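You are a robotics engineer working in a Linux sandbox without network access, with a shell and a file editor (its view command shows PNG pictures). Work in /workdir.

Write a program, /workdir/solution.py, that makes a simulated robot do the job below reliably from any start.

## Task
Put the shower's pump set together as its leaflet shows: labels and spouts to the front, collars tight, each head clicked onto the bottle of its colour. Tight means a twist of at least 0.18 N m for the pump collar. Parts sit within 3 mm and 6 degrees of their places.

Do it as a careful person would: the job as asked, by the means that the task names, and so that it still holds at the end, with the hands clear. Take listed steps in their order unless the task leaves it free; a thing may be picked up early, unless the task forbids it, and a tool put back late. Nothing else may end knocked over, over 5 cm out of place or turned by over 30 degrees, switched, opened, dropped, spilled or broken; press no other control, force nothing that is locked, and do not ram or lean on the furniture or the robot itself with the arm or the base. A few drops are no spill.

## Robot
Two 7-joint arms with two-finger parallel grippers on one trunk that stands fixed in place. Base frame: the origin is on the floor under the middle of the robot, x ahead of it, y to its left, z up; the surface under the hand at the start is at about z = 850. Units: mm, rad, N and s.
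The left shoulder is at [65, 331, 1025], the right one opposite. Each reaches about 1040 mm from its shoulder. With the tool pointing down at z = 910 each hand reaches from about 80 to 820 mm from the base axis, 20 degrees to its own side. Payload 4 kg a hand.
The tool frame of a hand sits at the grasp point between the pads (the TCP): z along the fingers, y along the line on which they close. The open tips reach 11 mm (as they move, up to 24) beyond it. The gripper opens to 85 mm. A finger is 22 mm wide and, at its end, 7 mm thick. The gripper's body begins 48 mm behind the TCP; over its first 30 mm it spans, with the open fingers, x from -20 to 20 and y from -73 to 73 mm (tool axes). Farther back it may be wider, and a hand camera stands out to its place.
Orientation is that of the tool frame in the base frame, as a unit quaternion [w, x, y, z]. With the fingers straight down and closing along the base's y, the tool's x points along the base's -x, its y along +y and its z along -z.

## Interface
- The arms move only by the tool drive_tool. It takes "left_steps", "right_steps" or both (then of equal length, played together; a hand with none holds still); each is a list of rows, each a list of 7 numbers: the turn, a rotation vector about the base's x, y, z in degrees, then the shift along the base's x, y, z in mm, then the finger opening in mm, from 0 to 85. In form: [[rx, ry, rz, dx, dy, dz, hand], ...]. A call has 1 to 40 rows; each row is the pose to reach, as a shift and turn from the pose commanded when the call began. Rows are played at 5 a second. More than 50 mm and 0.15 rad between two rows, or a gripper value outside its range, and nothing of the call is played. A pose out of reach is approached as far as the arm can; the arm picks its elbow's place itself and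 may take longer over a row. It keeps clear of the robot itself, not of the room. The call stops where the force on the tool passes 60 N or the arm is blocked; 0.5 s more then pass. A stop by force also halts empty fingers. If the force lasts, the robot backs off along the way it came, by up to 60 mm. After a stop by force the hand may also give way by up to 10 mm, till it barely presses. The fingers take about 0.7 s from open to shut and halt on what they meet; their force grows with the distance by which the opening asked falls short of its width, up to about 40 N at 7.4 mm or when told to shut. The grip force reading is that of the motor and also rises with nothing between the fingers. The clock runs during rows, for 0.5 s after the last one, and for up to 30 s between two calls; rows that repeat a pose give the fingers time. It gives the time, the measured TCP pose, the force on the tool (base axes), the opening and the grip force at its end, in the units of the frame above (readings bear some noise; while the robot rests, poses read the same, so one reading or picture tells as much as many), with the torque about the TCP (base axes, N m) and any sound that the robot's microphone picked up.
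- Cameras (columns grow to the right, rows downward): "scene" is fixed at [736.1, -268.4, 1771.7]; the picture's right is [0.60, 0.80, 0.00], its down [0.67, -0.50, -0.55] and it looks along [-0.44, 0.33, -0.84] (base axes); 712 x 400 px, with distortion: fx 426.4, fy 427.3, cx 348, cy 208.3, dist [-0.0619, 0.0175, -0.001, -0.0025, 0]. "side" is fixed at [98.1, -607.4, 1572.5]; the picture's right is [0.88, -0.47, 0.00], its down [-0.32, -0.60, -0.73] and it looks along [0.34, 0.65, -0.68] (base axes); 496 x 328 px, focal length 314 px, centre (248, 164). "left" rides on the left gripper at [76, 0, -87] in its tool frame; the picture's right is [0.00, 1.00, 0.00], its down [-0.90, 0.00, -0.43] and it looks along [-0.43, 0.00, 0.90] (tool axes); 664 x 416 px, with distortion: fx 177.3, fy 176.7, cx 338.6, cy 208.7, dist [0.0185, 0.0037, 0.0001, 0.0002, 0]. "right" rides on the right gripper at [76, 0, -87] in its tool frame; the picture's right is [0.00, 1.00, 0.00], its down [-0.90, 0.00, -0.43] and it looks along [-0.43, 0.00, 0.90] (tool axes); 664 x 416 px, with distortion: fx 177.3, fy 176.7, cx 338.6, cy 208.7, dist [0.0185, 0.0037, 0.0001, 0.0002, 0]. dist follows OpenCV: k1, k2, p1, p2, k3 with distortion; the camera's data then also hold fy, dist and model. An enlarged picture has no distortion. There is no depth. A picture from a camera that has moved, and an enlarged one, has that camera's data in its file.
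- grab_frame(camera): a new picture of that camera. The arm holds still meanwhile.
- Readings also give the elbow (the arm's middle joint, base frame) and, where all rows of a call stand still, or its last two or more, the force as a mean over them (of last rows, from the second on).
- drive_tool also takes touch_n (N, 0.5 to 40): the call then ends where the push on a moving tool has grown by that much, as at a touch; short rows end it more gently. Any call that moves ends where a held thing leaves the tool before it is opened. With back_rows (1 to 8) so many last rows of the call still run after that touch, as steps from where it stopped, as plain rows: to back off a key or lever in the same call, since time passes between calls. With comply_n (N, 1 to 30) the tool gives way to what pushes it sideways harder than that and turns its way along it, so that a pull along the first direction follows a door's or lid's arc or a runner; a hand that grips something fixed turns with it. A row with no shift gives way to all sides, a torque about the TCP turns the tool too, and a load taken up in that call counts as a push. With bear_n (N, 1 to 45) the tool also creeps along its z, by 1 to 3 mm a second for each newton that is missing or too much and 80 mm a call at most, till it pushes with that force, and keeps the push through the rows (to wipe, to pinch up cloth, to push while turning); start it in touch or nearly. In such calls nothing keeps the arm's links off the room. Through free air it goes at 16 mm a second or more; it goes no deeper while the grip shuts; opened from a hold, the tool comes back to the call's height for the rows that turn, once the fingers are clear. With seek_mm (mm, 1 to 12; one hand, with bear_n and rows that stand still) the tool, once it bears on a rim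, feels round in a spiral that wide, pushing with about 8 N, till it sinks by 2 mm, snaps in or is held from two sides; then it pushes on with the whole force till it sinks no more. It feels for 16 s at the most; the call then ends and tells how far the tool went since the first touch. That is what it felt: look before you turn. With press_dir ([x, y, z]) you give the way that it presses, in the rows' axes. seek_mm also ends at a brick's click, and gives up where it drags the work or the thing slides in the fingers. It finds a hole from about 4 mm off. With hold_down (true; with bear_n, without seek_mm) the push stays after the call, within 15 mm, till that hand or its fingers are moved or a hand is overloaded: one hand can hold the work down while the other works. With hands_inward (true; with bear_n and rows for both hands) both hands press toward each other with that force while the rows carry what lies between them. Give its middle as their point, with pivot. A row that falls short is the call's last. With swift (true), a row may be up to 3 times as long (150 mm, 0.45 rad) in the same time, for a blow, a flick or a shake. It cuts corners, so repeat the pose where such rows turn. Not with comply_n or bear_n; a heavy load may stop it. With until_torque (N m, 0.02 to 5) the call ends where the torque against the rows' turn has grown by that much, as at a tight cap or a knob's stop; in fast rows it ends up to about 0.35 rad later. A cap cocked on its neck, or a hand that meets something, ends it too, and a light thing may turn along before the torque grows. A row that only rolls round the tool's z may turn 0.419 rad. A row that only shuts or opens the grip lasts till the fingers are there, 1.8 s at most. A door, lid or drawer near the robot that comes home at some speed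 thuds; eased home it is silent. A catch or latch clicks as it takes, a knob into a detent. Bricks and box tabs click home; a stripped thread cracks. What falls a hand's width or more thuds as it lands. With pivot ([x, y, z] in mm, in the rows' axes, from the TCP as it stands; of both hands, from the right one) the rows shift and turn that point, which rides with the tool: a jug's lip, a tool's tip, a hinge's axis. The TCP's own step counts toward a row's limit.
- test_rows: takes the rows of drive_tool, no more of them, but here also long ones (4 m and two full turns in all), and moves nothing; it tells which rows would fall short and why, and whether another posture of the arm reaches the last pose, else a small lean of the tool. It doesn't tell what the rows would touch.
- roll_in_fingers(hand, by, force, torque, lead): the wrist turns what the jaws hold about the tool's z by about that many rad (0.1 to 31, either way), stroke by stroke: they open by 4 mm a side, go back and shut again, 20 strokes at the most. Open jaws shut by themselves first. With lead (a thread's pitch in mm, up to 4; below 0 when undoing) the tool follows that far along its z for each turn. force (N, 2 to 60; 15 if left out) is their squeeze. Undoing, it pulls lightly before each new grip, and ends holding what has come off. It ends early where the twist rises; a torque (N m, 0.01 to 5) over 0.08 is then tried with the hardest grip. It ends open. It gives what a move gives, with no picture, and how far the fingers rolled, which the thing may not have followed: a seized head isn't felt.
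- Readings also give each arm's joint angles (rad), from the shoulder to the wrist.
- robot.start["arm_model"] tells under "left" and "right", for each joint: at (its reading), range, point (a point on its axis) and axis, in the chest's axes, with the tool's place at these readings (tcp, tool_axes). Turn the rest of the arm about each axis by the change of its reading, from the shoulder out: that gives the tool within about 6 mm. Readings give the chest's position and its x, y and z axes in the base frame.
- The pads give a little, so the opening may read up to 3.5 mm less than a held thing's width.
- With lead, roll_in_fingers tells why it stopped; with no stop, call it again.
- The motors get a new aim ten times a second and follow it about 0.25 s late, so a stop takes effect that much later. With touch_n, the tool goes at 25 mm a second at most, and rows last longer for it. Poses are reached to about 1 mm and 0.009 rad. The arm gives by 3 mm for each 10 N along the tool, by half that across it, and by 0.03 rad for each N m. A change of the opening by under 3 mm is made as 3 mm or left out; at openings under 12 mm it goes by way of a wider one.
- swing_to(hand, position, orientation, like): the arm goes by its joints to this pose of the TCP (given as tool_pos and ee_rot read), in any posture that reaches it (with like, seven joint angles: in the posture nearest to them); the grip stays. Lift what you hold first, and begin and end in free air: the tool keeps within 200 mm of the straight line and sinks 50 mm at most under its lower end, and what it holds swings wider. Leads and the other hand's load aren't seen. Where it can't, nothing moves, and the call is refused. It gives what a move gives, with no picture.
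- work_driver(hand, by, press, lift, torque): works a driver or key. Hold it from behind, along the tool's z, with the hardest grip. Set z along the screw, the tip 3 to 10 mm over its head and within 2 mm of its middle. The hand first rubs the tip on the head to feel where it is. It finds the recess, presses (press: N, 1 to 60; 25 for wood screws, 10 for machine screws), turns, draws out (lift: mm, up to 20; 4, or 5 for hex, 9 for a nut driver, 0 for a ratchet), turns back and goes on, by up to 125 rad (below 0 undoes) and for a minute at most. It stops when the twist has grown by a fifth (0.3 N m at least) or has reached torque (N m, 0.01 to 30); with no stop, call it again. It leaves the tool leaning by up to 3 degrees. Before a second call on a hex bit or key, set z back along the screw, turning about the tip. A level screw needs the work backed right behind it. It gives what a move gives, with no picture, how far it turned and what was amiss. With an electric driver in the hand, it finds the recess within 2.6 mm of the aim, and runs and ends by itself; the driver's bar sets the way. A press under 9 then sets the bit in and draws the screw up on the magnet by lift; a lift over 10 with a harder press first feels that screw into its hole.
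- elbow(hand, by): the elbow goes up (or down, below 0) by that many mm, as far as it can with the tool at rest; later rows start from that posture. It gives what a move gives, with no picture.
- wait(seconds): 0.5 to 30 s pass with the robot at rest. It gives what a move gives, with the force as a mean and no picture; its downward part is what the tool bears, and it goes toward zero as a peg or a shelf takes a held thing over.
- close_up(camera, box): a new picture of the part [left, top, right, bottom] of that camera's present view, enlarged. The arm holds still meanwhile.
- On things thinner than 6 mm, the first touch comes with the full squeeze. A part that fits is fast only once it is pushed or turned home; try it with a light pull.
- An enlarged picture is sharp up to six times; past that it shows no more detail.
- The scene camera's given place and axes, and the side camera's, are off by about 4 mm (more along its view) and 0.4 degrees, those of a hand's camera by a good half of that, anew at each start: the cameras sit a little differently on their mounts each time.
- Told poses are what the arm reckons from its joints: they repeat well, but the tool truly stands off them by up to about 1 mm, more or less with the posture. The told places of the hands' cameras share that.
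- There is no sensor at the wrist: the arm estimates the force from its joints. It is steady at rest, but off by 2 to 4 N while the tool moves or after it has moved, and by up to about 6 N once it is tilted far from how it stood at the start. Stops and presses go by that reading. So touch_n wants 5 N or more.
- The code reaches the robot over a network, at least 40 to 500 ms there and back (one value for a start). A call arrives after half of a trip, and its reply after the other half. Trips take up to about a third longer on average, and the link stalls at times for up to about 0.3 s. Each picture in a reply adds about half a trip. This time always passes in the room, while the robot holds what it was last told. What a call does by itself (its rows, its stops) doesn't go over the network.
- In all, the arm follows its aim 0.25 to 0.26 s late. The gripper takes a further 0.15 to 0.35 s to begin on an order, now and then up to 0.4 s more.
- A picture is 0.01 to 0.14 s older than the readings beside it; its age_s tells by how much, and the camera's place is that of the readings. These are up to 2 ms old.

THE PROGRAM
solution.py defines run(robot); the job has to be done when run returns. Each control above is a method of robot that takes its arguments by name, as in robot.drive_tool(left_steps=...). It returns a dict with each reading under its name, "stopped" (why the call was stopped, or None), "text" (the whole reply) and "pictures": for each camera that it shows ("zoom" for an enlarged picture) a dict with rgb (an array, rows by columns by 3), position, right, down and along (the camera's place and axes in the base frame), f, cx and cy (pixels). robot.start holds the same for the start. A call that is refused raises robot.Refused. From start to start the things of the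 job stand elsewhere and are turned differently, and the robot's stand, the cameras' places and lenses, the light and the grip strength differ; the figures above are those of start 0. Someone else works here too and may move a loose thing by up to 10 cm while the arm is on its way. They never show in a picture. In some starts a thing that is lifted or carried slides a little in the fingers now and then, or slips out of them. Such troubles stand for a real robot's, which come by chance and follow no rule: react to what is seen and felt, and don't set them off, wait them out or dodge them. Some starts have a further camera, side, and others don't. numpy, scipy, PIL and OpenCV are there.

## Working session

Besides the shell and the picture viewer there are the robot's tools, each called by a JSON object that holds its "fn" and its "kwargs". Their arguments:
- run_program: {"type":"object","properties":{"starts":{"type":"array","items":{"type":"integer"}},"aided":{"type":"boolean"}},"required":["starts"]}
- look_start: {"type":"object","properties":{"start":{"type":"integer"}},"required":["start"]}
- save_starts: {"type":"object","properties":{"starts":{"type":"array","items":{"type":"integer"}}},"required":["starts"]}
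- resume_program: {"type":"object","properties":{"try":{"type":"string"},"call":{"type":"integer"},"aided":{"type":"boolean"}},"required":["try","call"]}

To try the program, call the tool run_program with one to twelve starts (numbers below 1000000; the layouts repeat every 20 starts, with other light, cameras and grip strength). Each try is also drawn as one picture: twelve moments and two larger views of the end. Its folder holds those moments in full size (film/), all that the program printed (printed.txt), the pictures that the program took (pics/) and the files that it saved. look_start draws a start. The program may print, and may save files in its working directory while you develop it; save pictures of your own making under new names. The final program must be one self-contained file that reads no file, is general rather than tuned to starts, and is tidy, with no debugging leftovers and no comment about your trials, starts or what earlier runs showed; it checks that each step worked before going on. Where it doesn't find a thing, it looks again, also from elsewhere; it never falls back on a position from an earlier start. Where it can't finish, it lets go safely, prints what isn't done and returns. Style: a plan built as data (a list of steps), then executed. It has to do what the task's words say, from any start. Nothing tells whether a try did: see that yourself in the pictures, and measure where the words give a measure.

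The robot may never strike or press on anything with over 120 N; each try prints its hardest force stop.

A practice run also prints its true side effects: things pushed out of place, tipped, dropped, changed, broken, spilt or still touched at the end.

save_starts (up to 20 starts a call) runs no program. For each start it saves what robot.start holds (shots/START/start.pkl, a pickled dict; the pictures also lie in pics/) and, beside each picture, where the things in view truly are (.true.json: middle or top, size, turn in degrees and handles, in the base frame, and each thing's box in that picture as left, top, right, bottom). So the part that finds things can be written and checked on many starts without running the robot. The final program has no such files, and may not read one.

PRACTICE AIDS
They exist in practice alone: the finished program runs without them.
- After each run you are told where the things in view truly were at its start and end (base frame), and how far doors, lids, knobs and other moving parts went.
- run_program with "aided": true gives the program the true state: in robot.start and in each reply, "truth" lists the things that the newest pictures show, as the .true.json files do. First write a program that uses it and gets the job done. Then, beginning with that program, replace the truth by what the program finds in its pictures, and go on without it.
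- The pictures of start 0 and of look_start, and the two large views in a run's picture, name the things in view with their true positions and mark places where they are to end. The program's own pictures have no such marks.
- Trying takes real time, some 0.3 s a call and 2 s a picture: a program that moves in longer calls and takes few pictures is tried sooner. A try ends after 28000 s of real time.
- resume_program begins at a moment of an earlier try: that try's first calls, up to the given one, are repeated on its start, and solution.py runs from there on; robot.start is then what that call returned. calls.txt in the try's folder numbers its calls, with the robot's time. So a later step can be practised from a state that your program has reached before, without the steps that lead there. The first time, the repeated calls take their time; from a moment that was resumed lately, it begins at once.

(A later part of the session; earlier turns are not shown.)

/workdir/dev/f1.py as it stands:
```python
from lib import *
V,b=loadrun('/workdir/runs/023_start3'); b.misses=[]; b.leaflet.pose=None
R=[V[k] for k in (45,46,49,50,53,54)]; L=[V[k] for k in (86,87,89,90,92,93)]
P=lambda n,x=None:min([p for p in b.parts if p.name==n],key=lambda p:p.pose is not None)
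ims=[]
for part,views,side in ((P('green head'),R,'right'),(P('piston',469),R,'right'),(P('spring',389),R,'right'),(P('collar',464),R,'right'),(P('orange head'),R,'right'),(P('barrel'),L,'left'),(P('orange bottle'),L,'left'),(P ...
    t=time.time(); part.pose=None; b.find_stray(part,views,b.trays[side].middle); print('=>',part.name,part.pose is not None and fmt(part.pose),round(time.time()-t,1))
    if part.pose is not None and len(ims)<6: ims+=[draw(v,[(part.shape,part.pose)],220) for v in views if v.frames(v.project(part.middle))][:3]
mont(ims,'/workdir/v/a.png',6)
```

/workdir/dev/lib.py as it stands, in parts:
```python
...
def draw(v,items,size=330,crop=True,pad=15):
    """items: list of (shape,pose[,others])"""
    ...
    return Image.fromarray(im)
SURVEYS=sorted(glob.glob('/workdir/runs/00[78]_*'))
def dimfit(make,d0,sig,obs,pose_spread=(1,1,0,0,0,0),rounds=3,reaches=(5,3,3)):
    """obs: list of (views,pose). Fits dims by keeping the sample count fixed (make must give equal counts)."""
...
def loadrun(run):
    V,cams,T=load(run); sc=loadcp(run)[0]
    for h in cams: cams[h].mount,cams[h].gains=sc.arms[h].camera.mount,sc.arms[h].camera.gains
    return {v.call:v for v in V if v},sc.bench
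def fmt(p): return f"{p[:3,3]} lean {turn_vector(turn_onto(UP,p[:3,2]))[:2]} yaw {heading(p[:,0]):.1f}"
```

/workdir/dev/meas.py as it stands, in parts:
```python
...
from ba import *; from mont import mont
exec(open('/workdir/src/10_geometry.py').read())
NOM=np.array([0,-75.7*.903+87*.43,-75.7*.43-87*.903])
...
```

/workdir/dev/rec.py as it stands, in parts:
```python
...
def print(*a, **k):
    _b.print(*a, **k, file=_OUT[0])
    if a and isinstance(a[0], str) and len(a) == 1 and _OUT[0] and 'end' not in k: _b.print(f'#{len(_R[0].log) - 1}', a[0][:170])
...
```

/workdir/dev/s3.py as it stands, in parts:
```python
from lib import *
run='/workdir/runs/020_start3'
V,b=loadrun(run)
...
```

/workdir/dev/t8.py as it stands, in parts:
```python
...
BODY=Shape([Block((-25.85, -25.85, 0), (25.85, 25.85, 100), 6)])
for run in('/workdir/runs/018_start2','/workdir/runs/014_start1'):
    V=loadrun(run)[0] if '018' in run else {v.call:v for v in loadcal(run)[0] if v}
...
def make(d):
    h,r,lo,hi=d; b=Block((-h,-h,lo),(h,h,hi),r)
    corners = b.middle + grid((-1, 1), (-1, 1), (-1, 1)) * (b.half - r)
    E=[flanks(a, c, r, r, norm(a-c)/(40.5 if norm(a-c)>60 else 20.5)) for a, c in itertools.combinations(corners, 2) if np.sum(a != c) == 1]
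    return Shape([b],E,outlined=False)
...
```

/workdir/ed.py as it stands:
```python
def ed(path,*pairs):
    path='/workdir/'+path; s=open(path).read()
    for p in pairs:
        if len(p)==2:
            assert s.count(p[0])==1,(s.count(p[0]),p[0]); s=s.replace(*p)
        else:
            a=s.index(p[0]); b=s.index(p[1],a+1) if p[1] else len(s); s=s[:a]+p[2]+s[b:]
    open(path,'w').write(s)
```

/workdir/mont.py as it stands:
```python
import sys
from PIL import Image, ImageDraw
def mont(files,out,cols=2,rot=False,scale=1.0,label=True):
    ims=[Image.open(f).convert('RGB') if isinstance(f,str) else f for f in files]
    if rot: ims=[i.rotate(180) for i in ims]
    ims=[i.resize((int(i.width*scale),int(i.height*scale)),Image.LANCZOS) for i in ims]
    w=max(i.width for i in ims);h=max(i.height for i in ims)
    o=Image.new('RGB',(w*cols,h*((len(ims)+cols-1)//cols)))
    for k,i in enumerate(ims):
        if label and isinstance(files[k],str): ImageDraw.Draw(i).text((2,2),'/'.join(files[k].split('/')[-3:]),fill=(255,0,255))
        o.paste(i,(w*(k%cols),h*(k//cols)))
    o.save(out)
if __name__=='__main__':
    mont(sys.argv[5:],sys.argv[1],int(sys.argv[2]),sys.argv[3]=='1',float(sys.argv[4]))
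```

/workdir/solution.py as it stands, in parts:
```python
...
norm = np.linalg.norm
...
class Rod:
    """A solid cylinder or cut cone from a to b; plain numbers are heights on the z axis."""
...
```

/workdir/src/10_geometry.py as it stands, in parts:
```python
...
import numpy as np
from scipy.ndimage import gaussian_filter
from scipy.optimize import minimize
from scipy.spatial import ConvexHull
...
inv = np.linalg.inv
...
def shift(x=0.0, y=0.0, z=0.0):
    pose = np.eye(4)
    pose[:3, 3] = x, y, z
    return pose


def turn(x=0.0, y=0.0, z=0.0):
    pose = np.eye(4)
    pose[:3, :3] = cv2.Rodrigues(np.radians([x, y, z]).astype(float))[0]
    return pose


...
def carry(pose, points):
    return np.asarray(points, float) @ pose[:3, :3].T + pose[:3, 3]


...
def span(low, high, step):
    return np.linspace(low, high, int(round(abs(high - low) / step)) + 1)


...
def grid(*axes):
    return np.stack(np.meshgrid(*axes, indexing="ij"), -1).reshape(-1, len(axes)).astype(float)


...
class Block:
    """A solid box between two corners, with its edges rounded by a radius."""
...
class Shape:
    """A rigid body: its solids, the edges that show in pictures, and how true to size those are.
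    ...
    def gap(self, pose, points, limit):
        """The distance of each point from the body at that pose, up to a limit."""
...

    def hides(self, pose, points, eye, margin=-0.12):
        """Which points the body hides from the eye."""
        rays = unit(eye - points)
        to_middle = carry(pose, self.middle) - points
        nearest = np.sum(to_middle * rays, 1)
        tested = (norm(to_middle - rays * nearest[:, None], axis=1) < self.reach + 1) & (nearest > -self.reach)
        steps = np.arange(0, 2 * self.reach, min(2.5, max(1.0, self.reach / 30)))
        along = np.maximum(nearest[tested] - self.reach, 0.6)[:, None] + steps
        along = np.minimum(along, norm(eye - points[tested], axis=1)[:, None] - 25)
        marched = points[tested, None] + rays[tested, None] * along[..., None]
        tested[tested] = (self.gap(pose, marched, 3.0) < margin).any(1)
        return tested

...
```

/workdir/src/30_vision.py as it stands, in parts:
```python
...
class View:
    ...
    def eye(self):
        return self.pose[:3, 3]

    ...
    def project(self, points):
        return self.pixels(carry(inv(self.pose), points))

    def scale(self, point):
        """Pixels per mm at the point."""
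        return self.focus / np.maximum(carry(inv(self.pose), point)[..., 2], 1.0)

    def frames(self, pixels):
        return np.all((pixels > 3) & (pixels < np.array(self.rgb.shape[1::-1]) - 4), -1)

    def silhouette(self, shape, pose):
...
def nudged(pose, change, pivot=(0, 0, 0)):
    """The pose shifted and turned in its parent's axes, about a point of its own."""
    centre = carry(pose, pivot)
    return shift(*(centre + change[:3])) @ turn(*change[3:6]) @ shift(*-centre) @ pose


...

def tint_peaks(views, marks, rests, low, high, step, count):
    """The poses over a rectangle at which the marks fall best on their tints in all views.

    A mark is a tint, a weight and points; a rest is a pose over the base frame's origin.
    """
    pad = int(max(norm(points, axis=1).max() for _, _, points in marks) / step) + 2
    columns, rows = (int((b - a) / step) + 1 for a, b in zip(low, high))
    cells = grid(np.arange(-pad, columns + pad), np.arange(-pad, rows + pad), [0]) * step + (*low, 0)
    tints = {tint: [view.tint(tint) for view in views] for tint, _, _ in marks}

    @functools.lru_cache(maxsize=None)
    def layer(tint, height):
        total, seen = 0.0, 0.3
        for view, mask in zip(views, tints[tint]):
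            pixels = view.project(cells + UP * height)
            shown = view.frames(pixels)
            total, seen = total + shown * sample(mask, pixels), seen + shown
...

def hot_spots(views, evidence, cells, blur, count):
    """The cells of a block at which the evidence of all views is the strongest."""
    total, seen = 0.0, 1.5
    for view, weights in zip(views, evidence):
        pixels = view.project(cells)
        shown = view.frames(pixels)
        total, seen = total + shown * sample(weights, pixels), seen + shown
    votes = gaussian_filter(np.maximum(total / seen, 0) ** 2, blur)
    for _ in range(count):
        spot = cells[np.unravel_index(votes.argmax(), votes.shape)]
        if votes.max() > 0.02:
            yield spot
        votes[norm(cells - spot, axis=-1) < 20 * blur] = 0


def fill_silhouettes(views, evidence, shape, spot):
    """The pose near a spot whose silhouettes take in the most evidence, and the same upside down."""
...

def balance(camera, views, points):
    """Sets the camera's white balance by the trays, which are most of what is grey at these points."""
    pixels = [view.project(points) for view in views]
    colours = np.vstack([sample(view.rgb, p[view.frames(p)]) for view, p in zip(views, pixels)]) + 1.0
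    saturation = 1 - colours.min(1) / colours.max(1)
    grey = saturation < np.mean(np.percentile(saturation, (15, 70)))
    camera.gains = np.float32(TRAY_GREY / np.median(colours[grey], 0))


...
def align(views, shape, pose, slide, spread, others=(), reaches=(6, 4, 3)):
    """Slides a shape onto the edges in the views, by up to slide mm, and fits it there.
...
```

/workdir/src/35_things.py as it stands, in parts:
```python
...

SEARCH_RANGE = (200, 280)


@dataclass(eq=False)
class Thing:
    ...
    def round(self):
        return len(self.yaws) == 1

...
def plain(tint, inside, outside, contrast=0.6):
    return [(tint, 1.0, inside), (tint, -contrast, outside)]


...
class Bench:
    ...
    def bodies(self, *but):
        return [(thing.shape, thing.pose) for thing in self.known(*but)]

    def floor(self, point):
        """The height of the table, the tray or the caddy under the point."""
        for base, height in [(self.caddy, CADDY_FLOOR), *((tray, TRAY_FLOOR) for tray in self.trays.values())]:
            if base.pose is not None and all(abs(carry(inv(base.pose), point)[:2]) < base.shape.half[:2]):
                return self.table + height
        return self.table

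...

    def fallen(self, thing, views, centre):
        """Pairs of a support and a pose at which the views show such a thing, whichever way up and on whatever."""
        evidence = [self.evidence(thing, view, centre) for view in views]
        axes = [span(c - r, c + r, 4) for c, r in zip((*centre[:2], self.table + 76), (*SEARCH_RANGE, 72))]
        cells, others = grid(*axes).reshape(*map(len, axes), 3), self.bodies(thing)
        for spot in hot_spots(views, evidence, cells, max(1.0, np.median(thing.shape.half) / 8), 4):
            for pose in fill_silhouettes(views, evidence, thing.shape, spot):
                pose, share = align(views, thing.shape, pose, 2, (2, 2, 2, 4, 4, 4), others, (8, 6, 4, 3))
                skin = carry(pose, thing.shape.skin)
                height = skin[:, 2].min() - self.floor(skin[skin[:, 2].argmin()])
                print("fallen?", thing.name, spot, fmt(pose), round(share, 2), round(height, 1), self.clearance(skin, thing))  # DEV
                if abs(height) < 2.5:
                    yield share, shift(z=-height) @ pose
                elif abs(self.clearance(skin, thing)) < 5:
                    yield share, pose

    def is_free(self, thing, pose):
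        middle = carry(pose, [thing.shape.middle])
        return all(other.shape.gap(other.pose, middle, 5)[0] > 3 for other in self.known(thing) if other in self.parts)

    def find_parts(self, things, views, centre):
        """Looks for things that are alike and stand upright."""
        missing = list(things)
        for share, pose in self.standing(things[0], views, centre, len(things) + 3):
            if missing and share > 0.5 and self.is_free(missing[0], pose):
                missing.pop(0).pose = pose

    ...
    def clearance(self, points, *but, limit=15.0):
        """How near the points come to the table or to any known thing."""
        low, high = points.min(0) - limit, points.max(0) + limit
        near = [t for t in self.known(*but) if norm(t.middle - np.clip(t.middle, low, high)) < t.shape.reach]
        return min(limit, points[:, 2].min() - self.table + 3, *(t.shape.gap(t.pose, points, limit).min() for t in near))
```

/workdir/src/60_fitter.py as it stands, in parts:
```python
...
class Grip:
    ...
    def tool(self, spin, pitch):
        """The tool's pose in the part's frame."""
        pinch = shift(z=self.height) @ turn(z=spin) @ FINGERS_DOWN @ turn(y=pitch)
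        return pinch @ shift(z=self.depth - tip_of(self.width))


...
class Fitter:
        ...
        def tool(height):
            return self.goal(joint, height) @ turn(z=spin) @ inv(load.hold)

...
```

View /workdir/v/a.png

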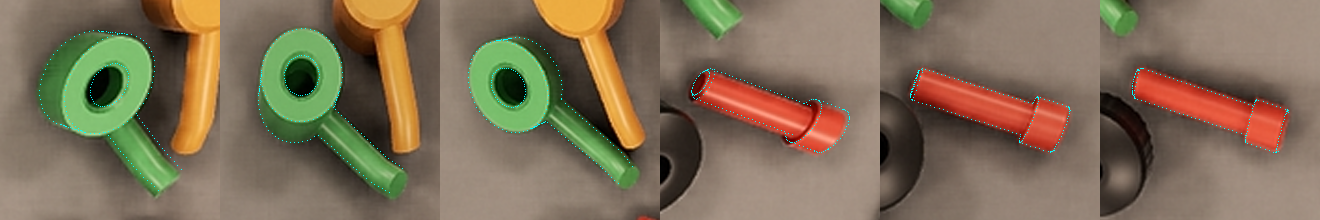

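```bash
cd /workdir; python - <<'E'
from ed import ed
ed('src/10_geometry.py',("from scipy.ndimage import gaussian_filter\n",""),
("    def hides(self",'''    def footprint(self, pose):
        """Seen from above at that pose: points within the body, and points just round it."""
        skin = carry(pose, self.skin)
        axes = [span(low - 8, high + 8, max(2.5, self.reach / 12)) for low, high in zip(skin.min(0), skin.max(0))]
        columns = grid(*axes).reshape(-1, len(axes[2]), 3)
        gaps = self.gap(pose, columns, 9)
        points, gaps = columns[np.arange(len(gaps)), gaps.argmin(1)], gaps.min(1)
        return points[gaps < 0], points[(gaps > 2) & (gaps < 7)]

    def hides(self'''))
ed('src/30_vision.py',
("def hot_spots(","def balance(camera",'''def fill_silhouettes(views, evidence, shape, pose):
    """Shifts and turns a shape until its silhouettes take in the most evidence."""
    middle = carry(pose, shape.middle)
    shown = [(v, each / v.scale(middle) ** 2) for v, each in zip(views, evidence) if v.frames(v.project(middle))]

    def lack(change):
        masks = [(weights, view.silhouette(shape, nudged(pose, change, shape.middle))) for view, weights in shown]
        return -sum(cv2.mean(weights, mask)[0] * cv2.countNonZero(mask) for weights, mask in masks)

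    change = np.zeros(6)
    for size in (1.0, 0.4):
        simplex = change + size * np.vstack([np.zeros(6), np.diag([5, 5, 5, 15, 15, 15])])
        change = minimize(lack, change, method="Nelder-Mead", options={"initial_simplex": simplex, "maxfev": 150}).x
    return nudged(pose, change, shape.middle)


'''),
("def tint_peaks(views, marks, rests, low, high, step, count):","def tint_peaks(views, marks, rests, low, high, step, count, tints=None):"),
("    tints = {tint:","    tints = tints or {tint:"))
ed('src/35_things.py',
("    def fallen(self","    def is_free",'''    def fallen(self, thing, views, centre):
        """Pairs of a support and a pose at which the views show such a thing, whichever way up and on whatever."""
        shape, others, peaks = thing.shape, self.bodies(thing), []
        evidence = [self.evidence(thing, view, centre) for view in views]
        low, high = centre[:2] - SEARCH_RANGE, centre[:2] + SEARCH_RANGE
        for lean in (0, 90, 180) if thing.round else (0, 90, 180, 270):
            rest = shift(z=-carry(turn(y=lean), shape.skin)[:, 2].min()) @ turn(y=lean)
            yaws = range(0, 360, 360 if thing.round and lean != 90 else 12)
            rests = [shift(z=self.table + ledge) @ turn(z=yaw) @ rest for ledge in LEDGES for yaw in yaws]
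            marks = plain("own", *shape.footprint(rest), 0.4)
            marks = [(tint, weight, carry(inv(rest), points)) for tint, weight, points in marks]
            peaks += tint_peaks(views, marks, rests, low, high, 3.0, 3, {"own": evidence})
        for _, rough in sorted(peaks, key=lambda peak: -peak[0])[:6]:
            filled = fill_silhouettes(views, evidence, shape, rough)
            flipped = filled @ nudged(np.eye(4), (0, 0, 0, 0, 180, 0), shape.middle)
            for start in (rough, filled, flipped):
                pose, share = align(views, shape, start, 3, (2, 2, 2, 4, 4, 4), others, (8, 6, 4, 3))
                skin = carry(pose, shape.skin)
                height = skin[:, 2].min() - self.floor(skin[skin[:, 2].argmin()])
                if share > 0.5: print("fallen?", thing.name, round(_, 2), fmt(pose), round(share, 2), round(height, 1), round(self.clearance(skin, thing), 1))  # DEV
                if abs(height) < 3:
                    yield share, shift(z=-height) @ pose
                elif abs(self.clearance(skin, thing)) < 5:
                    yield share, pose

'''),
("SEARCH_RANGE = (200, 280)\n","SEARCH_RANGE = (200, 280)\nLEDGES = (3, 16, 42, 118)\n"),
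("points[:, 2].min() - self.table + 3,","points[:, 2].min() - self.table,"))
E
cd dev; python f1.py
```

```text
fallen? green head 1.06 [ 524.11 -236.09  872.13] lean [  93.47 -153.03] yaw 140.4 0.86 -1.2 -1.2
fallen? green head 1.06 [ 524.11 -236.09  872.19] lean [  34.74 -175.75] yaw 140.5 0.86 -1.2 -1.2
fallen? green head 1.06 [ 524.13 -235.91  856.18] lean [0.92 0.02] yaw -44.4 0.62 0.8 0.8
fallen? green head 0.92 [ 524.08 -235.87  856.11] lean [1.01 0.13] yaw -44.5 0.61 0.7 0.7
fallen? green head 0.92 [ 524.26 -235.51  856.23] lean [ 2.27 -0.39] yaw -44.6 0.64 0.6 0.6
fallen? green head 0.92 [ 524.16 -236.1   872.33] lean [-42.97 174.24] yaw 140.0 0.85 -1.0 -1.0
=> green head [ 524.11 -236.09  873.35] lean [  93.47 -153.03] yaw 140.4 8.6
fallen? piston 1.12 [ 484.68 -265.33  858.69] lean [ 78.35 -29.14] yaw -10.2 0.57 -2.5 -2.5
fallen? piston 1.12 [ 470.73 -306.76  861.69] lean [-89.81  27.64] yaw 169.3 0.72 -0.6 -0.6
fallen? piston 1.01 [ 470.74 -306.71  861.59] lean [-89.47  27.52] yaw -106.1 0.71 -0.4 -0.4
fallen? piston 1.01 [ 470.71 -306.81  861.65] lean [-89.73  27.61] yaw -164.2 0.73 -0.6 -0.6
fallen? piston 1.01 [ 484.71 -265.37  858.72] lean [ 78.56 -29.29] yaw 24.4 0.59 -2.4 -2.4
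fallen? piston 0.92 [ 484.68 -265.39  858.75] lean [ 78.9  -29.24] yaw -111.9 0.56 -2.4 -2.4
fallen? piston 0.92 [ 484.7  -265.33  858.78] lean [ 78.5  -29.18] yaw -162.2 0.58 -2.3 -2.3
fallen? piston 0.92 [ 470.73 -306.71  861.71] lean [-89.72  27.62] yaw 9.6 0.72 -0.5 -0.5
fallen? piston 0.91 [ 484.67 -265.31  858.88] lean [ 78.83 -29.18] yaw -20.1 0.58 -2.3 -2.3
fallen? piston 0.91 [ 470.72 -306.81  861.57] lean [-89.57  27.53] yaw 163.1 0.72 -0.6 -0.6
=> piston [ 470.73 -306.76  862.31] lean [-89.81  27.64] yaw 169.3 5.9
fallen? spring 1.1 [ 387.47 -291.56  874.85] lean [-140.16  108.38] yaw 173.1 0.54 -1.9 -1.9
fallen? spring 1.1 [ 386.97 -291.81  875.69] lean [175.49  32.48] yaw -167.8 0.59 -0.9 -0.9
fallen? spring 1.1 [ 388.07 -290.71  855.24] lean [2.36 0.13] yaw 13.0 0.62 0.3 0.3
fallen? spring 1.05 [ 388.09 -290.67  855.25] lean [2.56 0.1 ] yaw 27.2 0.63 0.3 0.3
fallen? spring 1.05 [ 387.33 -291.4   876.97] lean [-90.29 152.35] yaw -154.2 0.62 0.3 0.3
=> spring [ 388.07 -290.71  854.98] lean [2.36 0.13] yaw 13.0 9.3
fallen? collar 0.79 [ 467.09 -120.34  873.83] lean [  64.08 -137.53] yaw -141.1 0.52 -3.4 -2.4
fallen? collar 0.79 [ 465.07 -121.25  855.1 ] lean [ 0.31 -0.19] yaw -3.7 0.89 -0.2 -0.2
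fallen? collar 0.79 [ 465.23 -121.44  855.13] lean [-0.31 -0.77] yaw 4.6 0.9 -0.3 -0.3
fallen? collar 0.79 [ 464.97 -120.74  869.9 ] lean [174.31  12.45] yaw -179.9 0.65 -7.0 -2.5
fallen? collar 0.76 [ 467.5  -126.95  866.75] lean [-110.16  -62.03] yaw -102.1 0.5 -10.5 -5.5
fallen? collar 0.72 [ 464.79 -121.93  870.78] lean [ 68.98 163.16] yaw -177.4 0.63 -5.8 -2.1
fallen? collar 0.72 [ 465.   -121.27  868.72] lean [-154.77  -86.43] yaw -170.9 0.65 -7.9 -2.9
fallen? collar 0.72 [ 464.03 -121.07  854.73] lean [0.65 2.83] yaw 15.2 0.89 -1.3 -1.3
=> collar [ 465.08 -121.39  855.21] lean [ 0.02 -0.08] yaw -0.0 7.4
fallen? orange head 0.88 [ 546.6 -257.3  870.9] lean [-177.82   16.69] yaw 101.3 0.55 -2.6 -2.5
fallen? orange head 0.88 [ 547.68 -261.27  855.32] lean [-17.41  -5.18] yaw -75.4 0.69 -3.3 -2.5
fallen? orange head 0.76 [ 546.66 -257.13  854.58] lean [ 0.6  -0.19] yaw -74.4 0.83 -0.8 -0.8
fallen? orange head 0.76 [ 546.67 -257.12  854.6 ] lean [ 0.63 -0.21] yaw -74.4 0.83 -0.8 -0.8
fallen? orange head 0.76 [ 546.6  -257.3   870.97] lean [-176.36  -33.06] yaw 100.8 0.58 -2.4 -2.4
=> orange head [ 546.5  -257.26  855.14] lean [0.01 0.06] yaw -74.5 8.7
fallen? barrel 0.85 [449.97 361.67 854.69] lean [-0.69 -2.05] yaw -3.3 0.83 -0.7 -2.3
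fallen? barrel 0.85 [450.04 361.62 854.71] lean [-0.72 -2.09] yaw -5.9 0.82 -0.6 -2.3
=> barrel [449.97 361.67 855.34] lean [-0.69 -2.05] yaw -3.3 8.7
fallen? orange bottle 0.62 [531.46 390.4  852.13] lean [0.48 0.15] yaw -90.0 0.81 -3.4 -2.2
fallen? orange bottle 0.62 [531.8  389.91 952.93] lean [ -98.08 -150.7 ] yaw 90.1 0.88 -16.3 -11.3
fallen? orange bottle 0.62 [530.63 391.24 965.74] lean [ -32.67 -176.35] yaw -85.8 0.5 -3.5 -1.7
fallen? orange bottle 0.62 [531.77 389.75 952.35] lean [-159.84  -81.99] yaw -89.9 0.87 -16.9 -11.9
fallen? orange bottle 0.62 [531.28 390.71 830.13] lean [0.59 0.31] yaw 90.0 0.57 -25.5 -20.5
fallen? orange bottle 0.45 [531.77 389.86 952.44] lean [-153.52  -93.43] yaw -89.9 0.89 -16.8 -11.8
fallen? orange bottle 0.45 [531.3  390.73 830.21] lean [0.63 0.29] yaw 90.0 0.58 -25.4 -20.4
fallen? orange bottle 0.41 [530.47 389.84 944.89] lean [-45.13 173.29] yaw 179.6 0.73 -24.4 -19.4
fallen? orange bottle 0.41 [531.24 390.59 829.97] lean [0.47 0.34] yaw -0.0 0.58 -25.6 -20.6
fallen? orange bottle 0.41 [531.45 390.3  846.45] lean [0.3  0.16] yaw -90.0 0.68 -9.0 -4.0
fallen? orange bottle 0.41 [531.82 390.04 952.9 ] lean [  22.74 -178.38] yaw 90.0 0.91 -16.3 -11.3
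fallen? orange bottle 0.39 [531.46 390.42 852.03] lean [0.51 0.15] yaw -90.0 0.81 -3.5 -2.1
fallen? orange bottle 0.39 [531.8  389.91 952.91] lean [ -98.42 -150.48] yaw 90.1 0.88 -16.3 -11.3
=> orange bottle [531.4  389.87 855.15] lean [-0.21  0.36] yaw -0.1 20.3
fallen? funnel 0.63 [321.08 369.86 951.95] lean [   7.96 -177.82] yaw 173.7 0.65 40.0 15.0
fallen? funnel 0.59 [318.98 369.59 849.99] lean [-0.27  0.49] yaw -3.0 0.84 -0.3 -0.3
fallen? funnel 0.59 [319.68 369.47 849.38] lean [-0.37 -0.43] yaw 15.2 0.81 -0.9 -0.9
fallen? funnel 0.53 [350.67 386.59 925.09] lean [  55.23 -115.84] yaw 62.0 0.51 23.8 15.0
fallen? funnel 0.45 [317.6  370.77 946.75] lean [ -31.79 -174.5 ] yaw 94.1 0.54 34.6 15.0
=> funnel [319.44 369.79 850.21] lean [-0.08  0.11] yaw -0.0 8.6
```

```bash
cd /workdir; python - <<'E'
from ed import ed
ed('src/35_things.py',("elif abs(self.clearance(skin, thing)) < 5:","elif height > 0 and abs(self.clearance(skin, thing)) < 5:"))
E
cat > dev/t10.py <<'E'
from lib import *
import lib
_line,_ring=line,ring
def fixed(make):
    def f(d):
        lib.line=lambda a,b,r0=0.,r1=0.,step=1.2:_line(a,b,r0,r1,norm(np.subtract(a,b))/24.5)
        s=make(d); lib.line=_line; return s
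    return f
rg=lambda z,r,n=40:_ring(z,r,step=2*np.pi*r/(n+.5))
obs={'bottle':[],'brush':[],'funnel':[]}
for run,n in (('020_start3',57),('019_start2',None),('018_start2',None)):
    try: V,b=loadrun('/workdir/runs/'+run)
    except Exception as e: print(run,e); continue
    ks=[k for k in sorted(V) if V[k].side=='left']; n=n or int(sorted(glob.glob(f'/workdir/runs/{run}/cp*'))[0][-8:-4]); scan=[V[k] for k in ks if k<=n][-6:]
    for p in b.kits['left']:
        if p.kind in obs and p.pose is not None:
            hov=[V[k] for k in ks if k>n and norm(V[k].tool[:2,3]-p.pose[:2,3])<5][:1]
            obs[p.kind].append((scan+hov,p.pose))
mk={'bottle':(lambda d:Shape([Block((-d[0],-d[0],0),(d[0],d[0],d[1]),d[2]),Rod(d[1],d[3],d[4])],[rg(d[3],d[4]),rg(d[3],d[5]),rg(d[1]+.2,d[4]+.3)]),[25.85,98,6,113.9,12.4,9.5],[1,3,2,.5,.5,.5]),
'brush':(lambda d:Shape([Rod(d[0],d[1],d[2]),Rod(d[3],d[0],1.2),Rod(0,d[3],d[4])],[rg(d[1],d[5]),rg(d[0],d[2]),rg(d[3],d[4],20)]),[71.5,105,10.3,60,6,10.1],[3,1,.5,2,.3,.5]),
'funnel':(lambda d:Shape([Rod(d[0],d[1],d[2]),Rod(d[3],d[0],d[4],d[2]),Rod(0,d[3],d[4])],[rg(d[1],d[2],80),rg(d[1],d[5],80),rg(d[0],d[2],80)]),[46,56,21,24,4.4,18.5],[3,.5,.5,3,.5,1])}
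ims=[]
for k,(m,d0,sig) in mk.items():
    d,r,o=dimfit(fixed(m),d0,sig,obs[k],rounds=5); print(k,len(o),d,r)
    for views,pose in o[:1]:
        vs=[v for v in views if v.frames(v.project(carry(pose,m(d).middle)))]
        ims+=[draw(v,[(m(d),pose)],330) for v in (vs*2)[:3]+vs[-1:]]
mont(ims,'/workdir/v/a.png',4)
E
rm -f v/*.png; cd dev; python t10.py
```

```text
bottle 9 [ 25.86  97.38   5.65 112.88  12.41   9.62] 0.5234260085866609
brush 3 [ 70.92 103.67  10.35  57.84   5.85  10.26] 0.3269352835088033
funnel 3 [46.08 55.59 21.16 25.58  4.09 18.32] 0.20993801344520102
```

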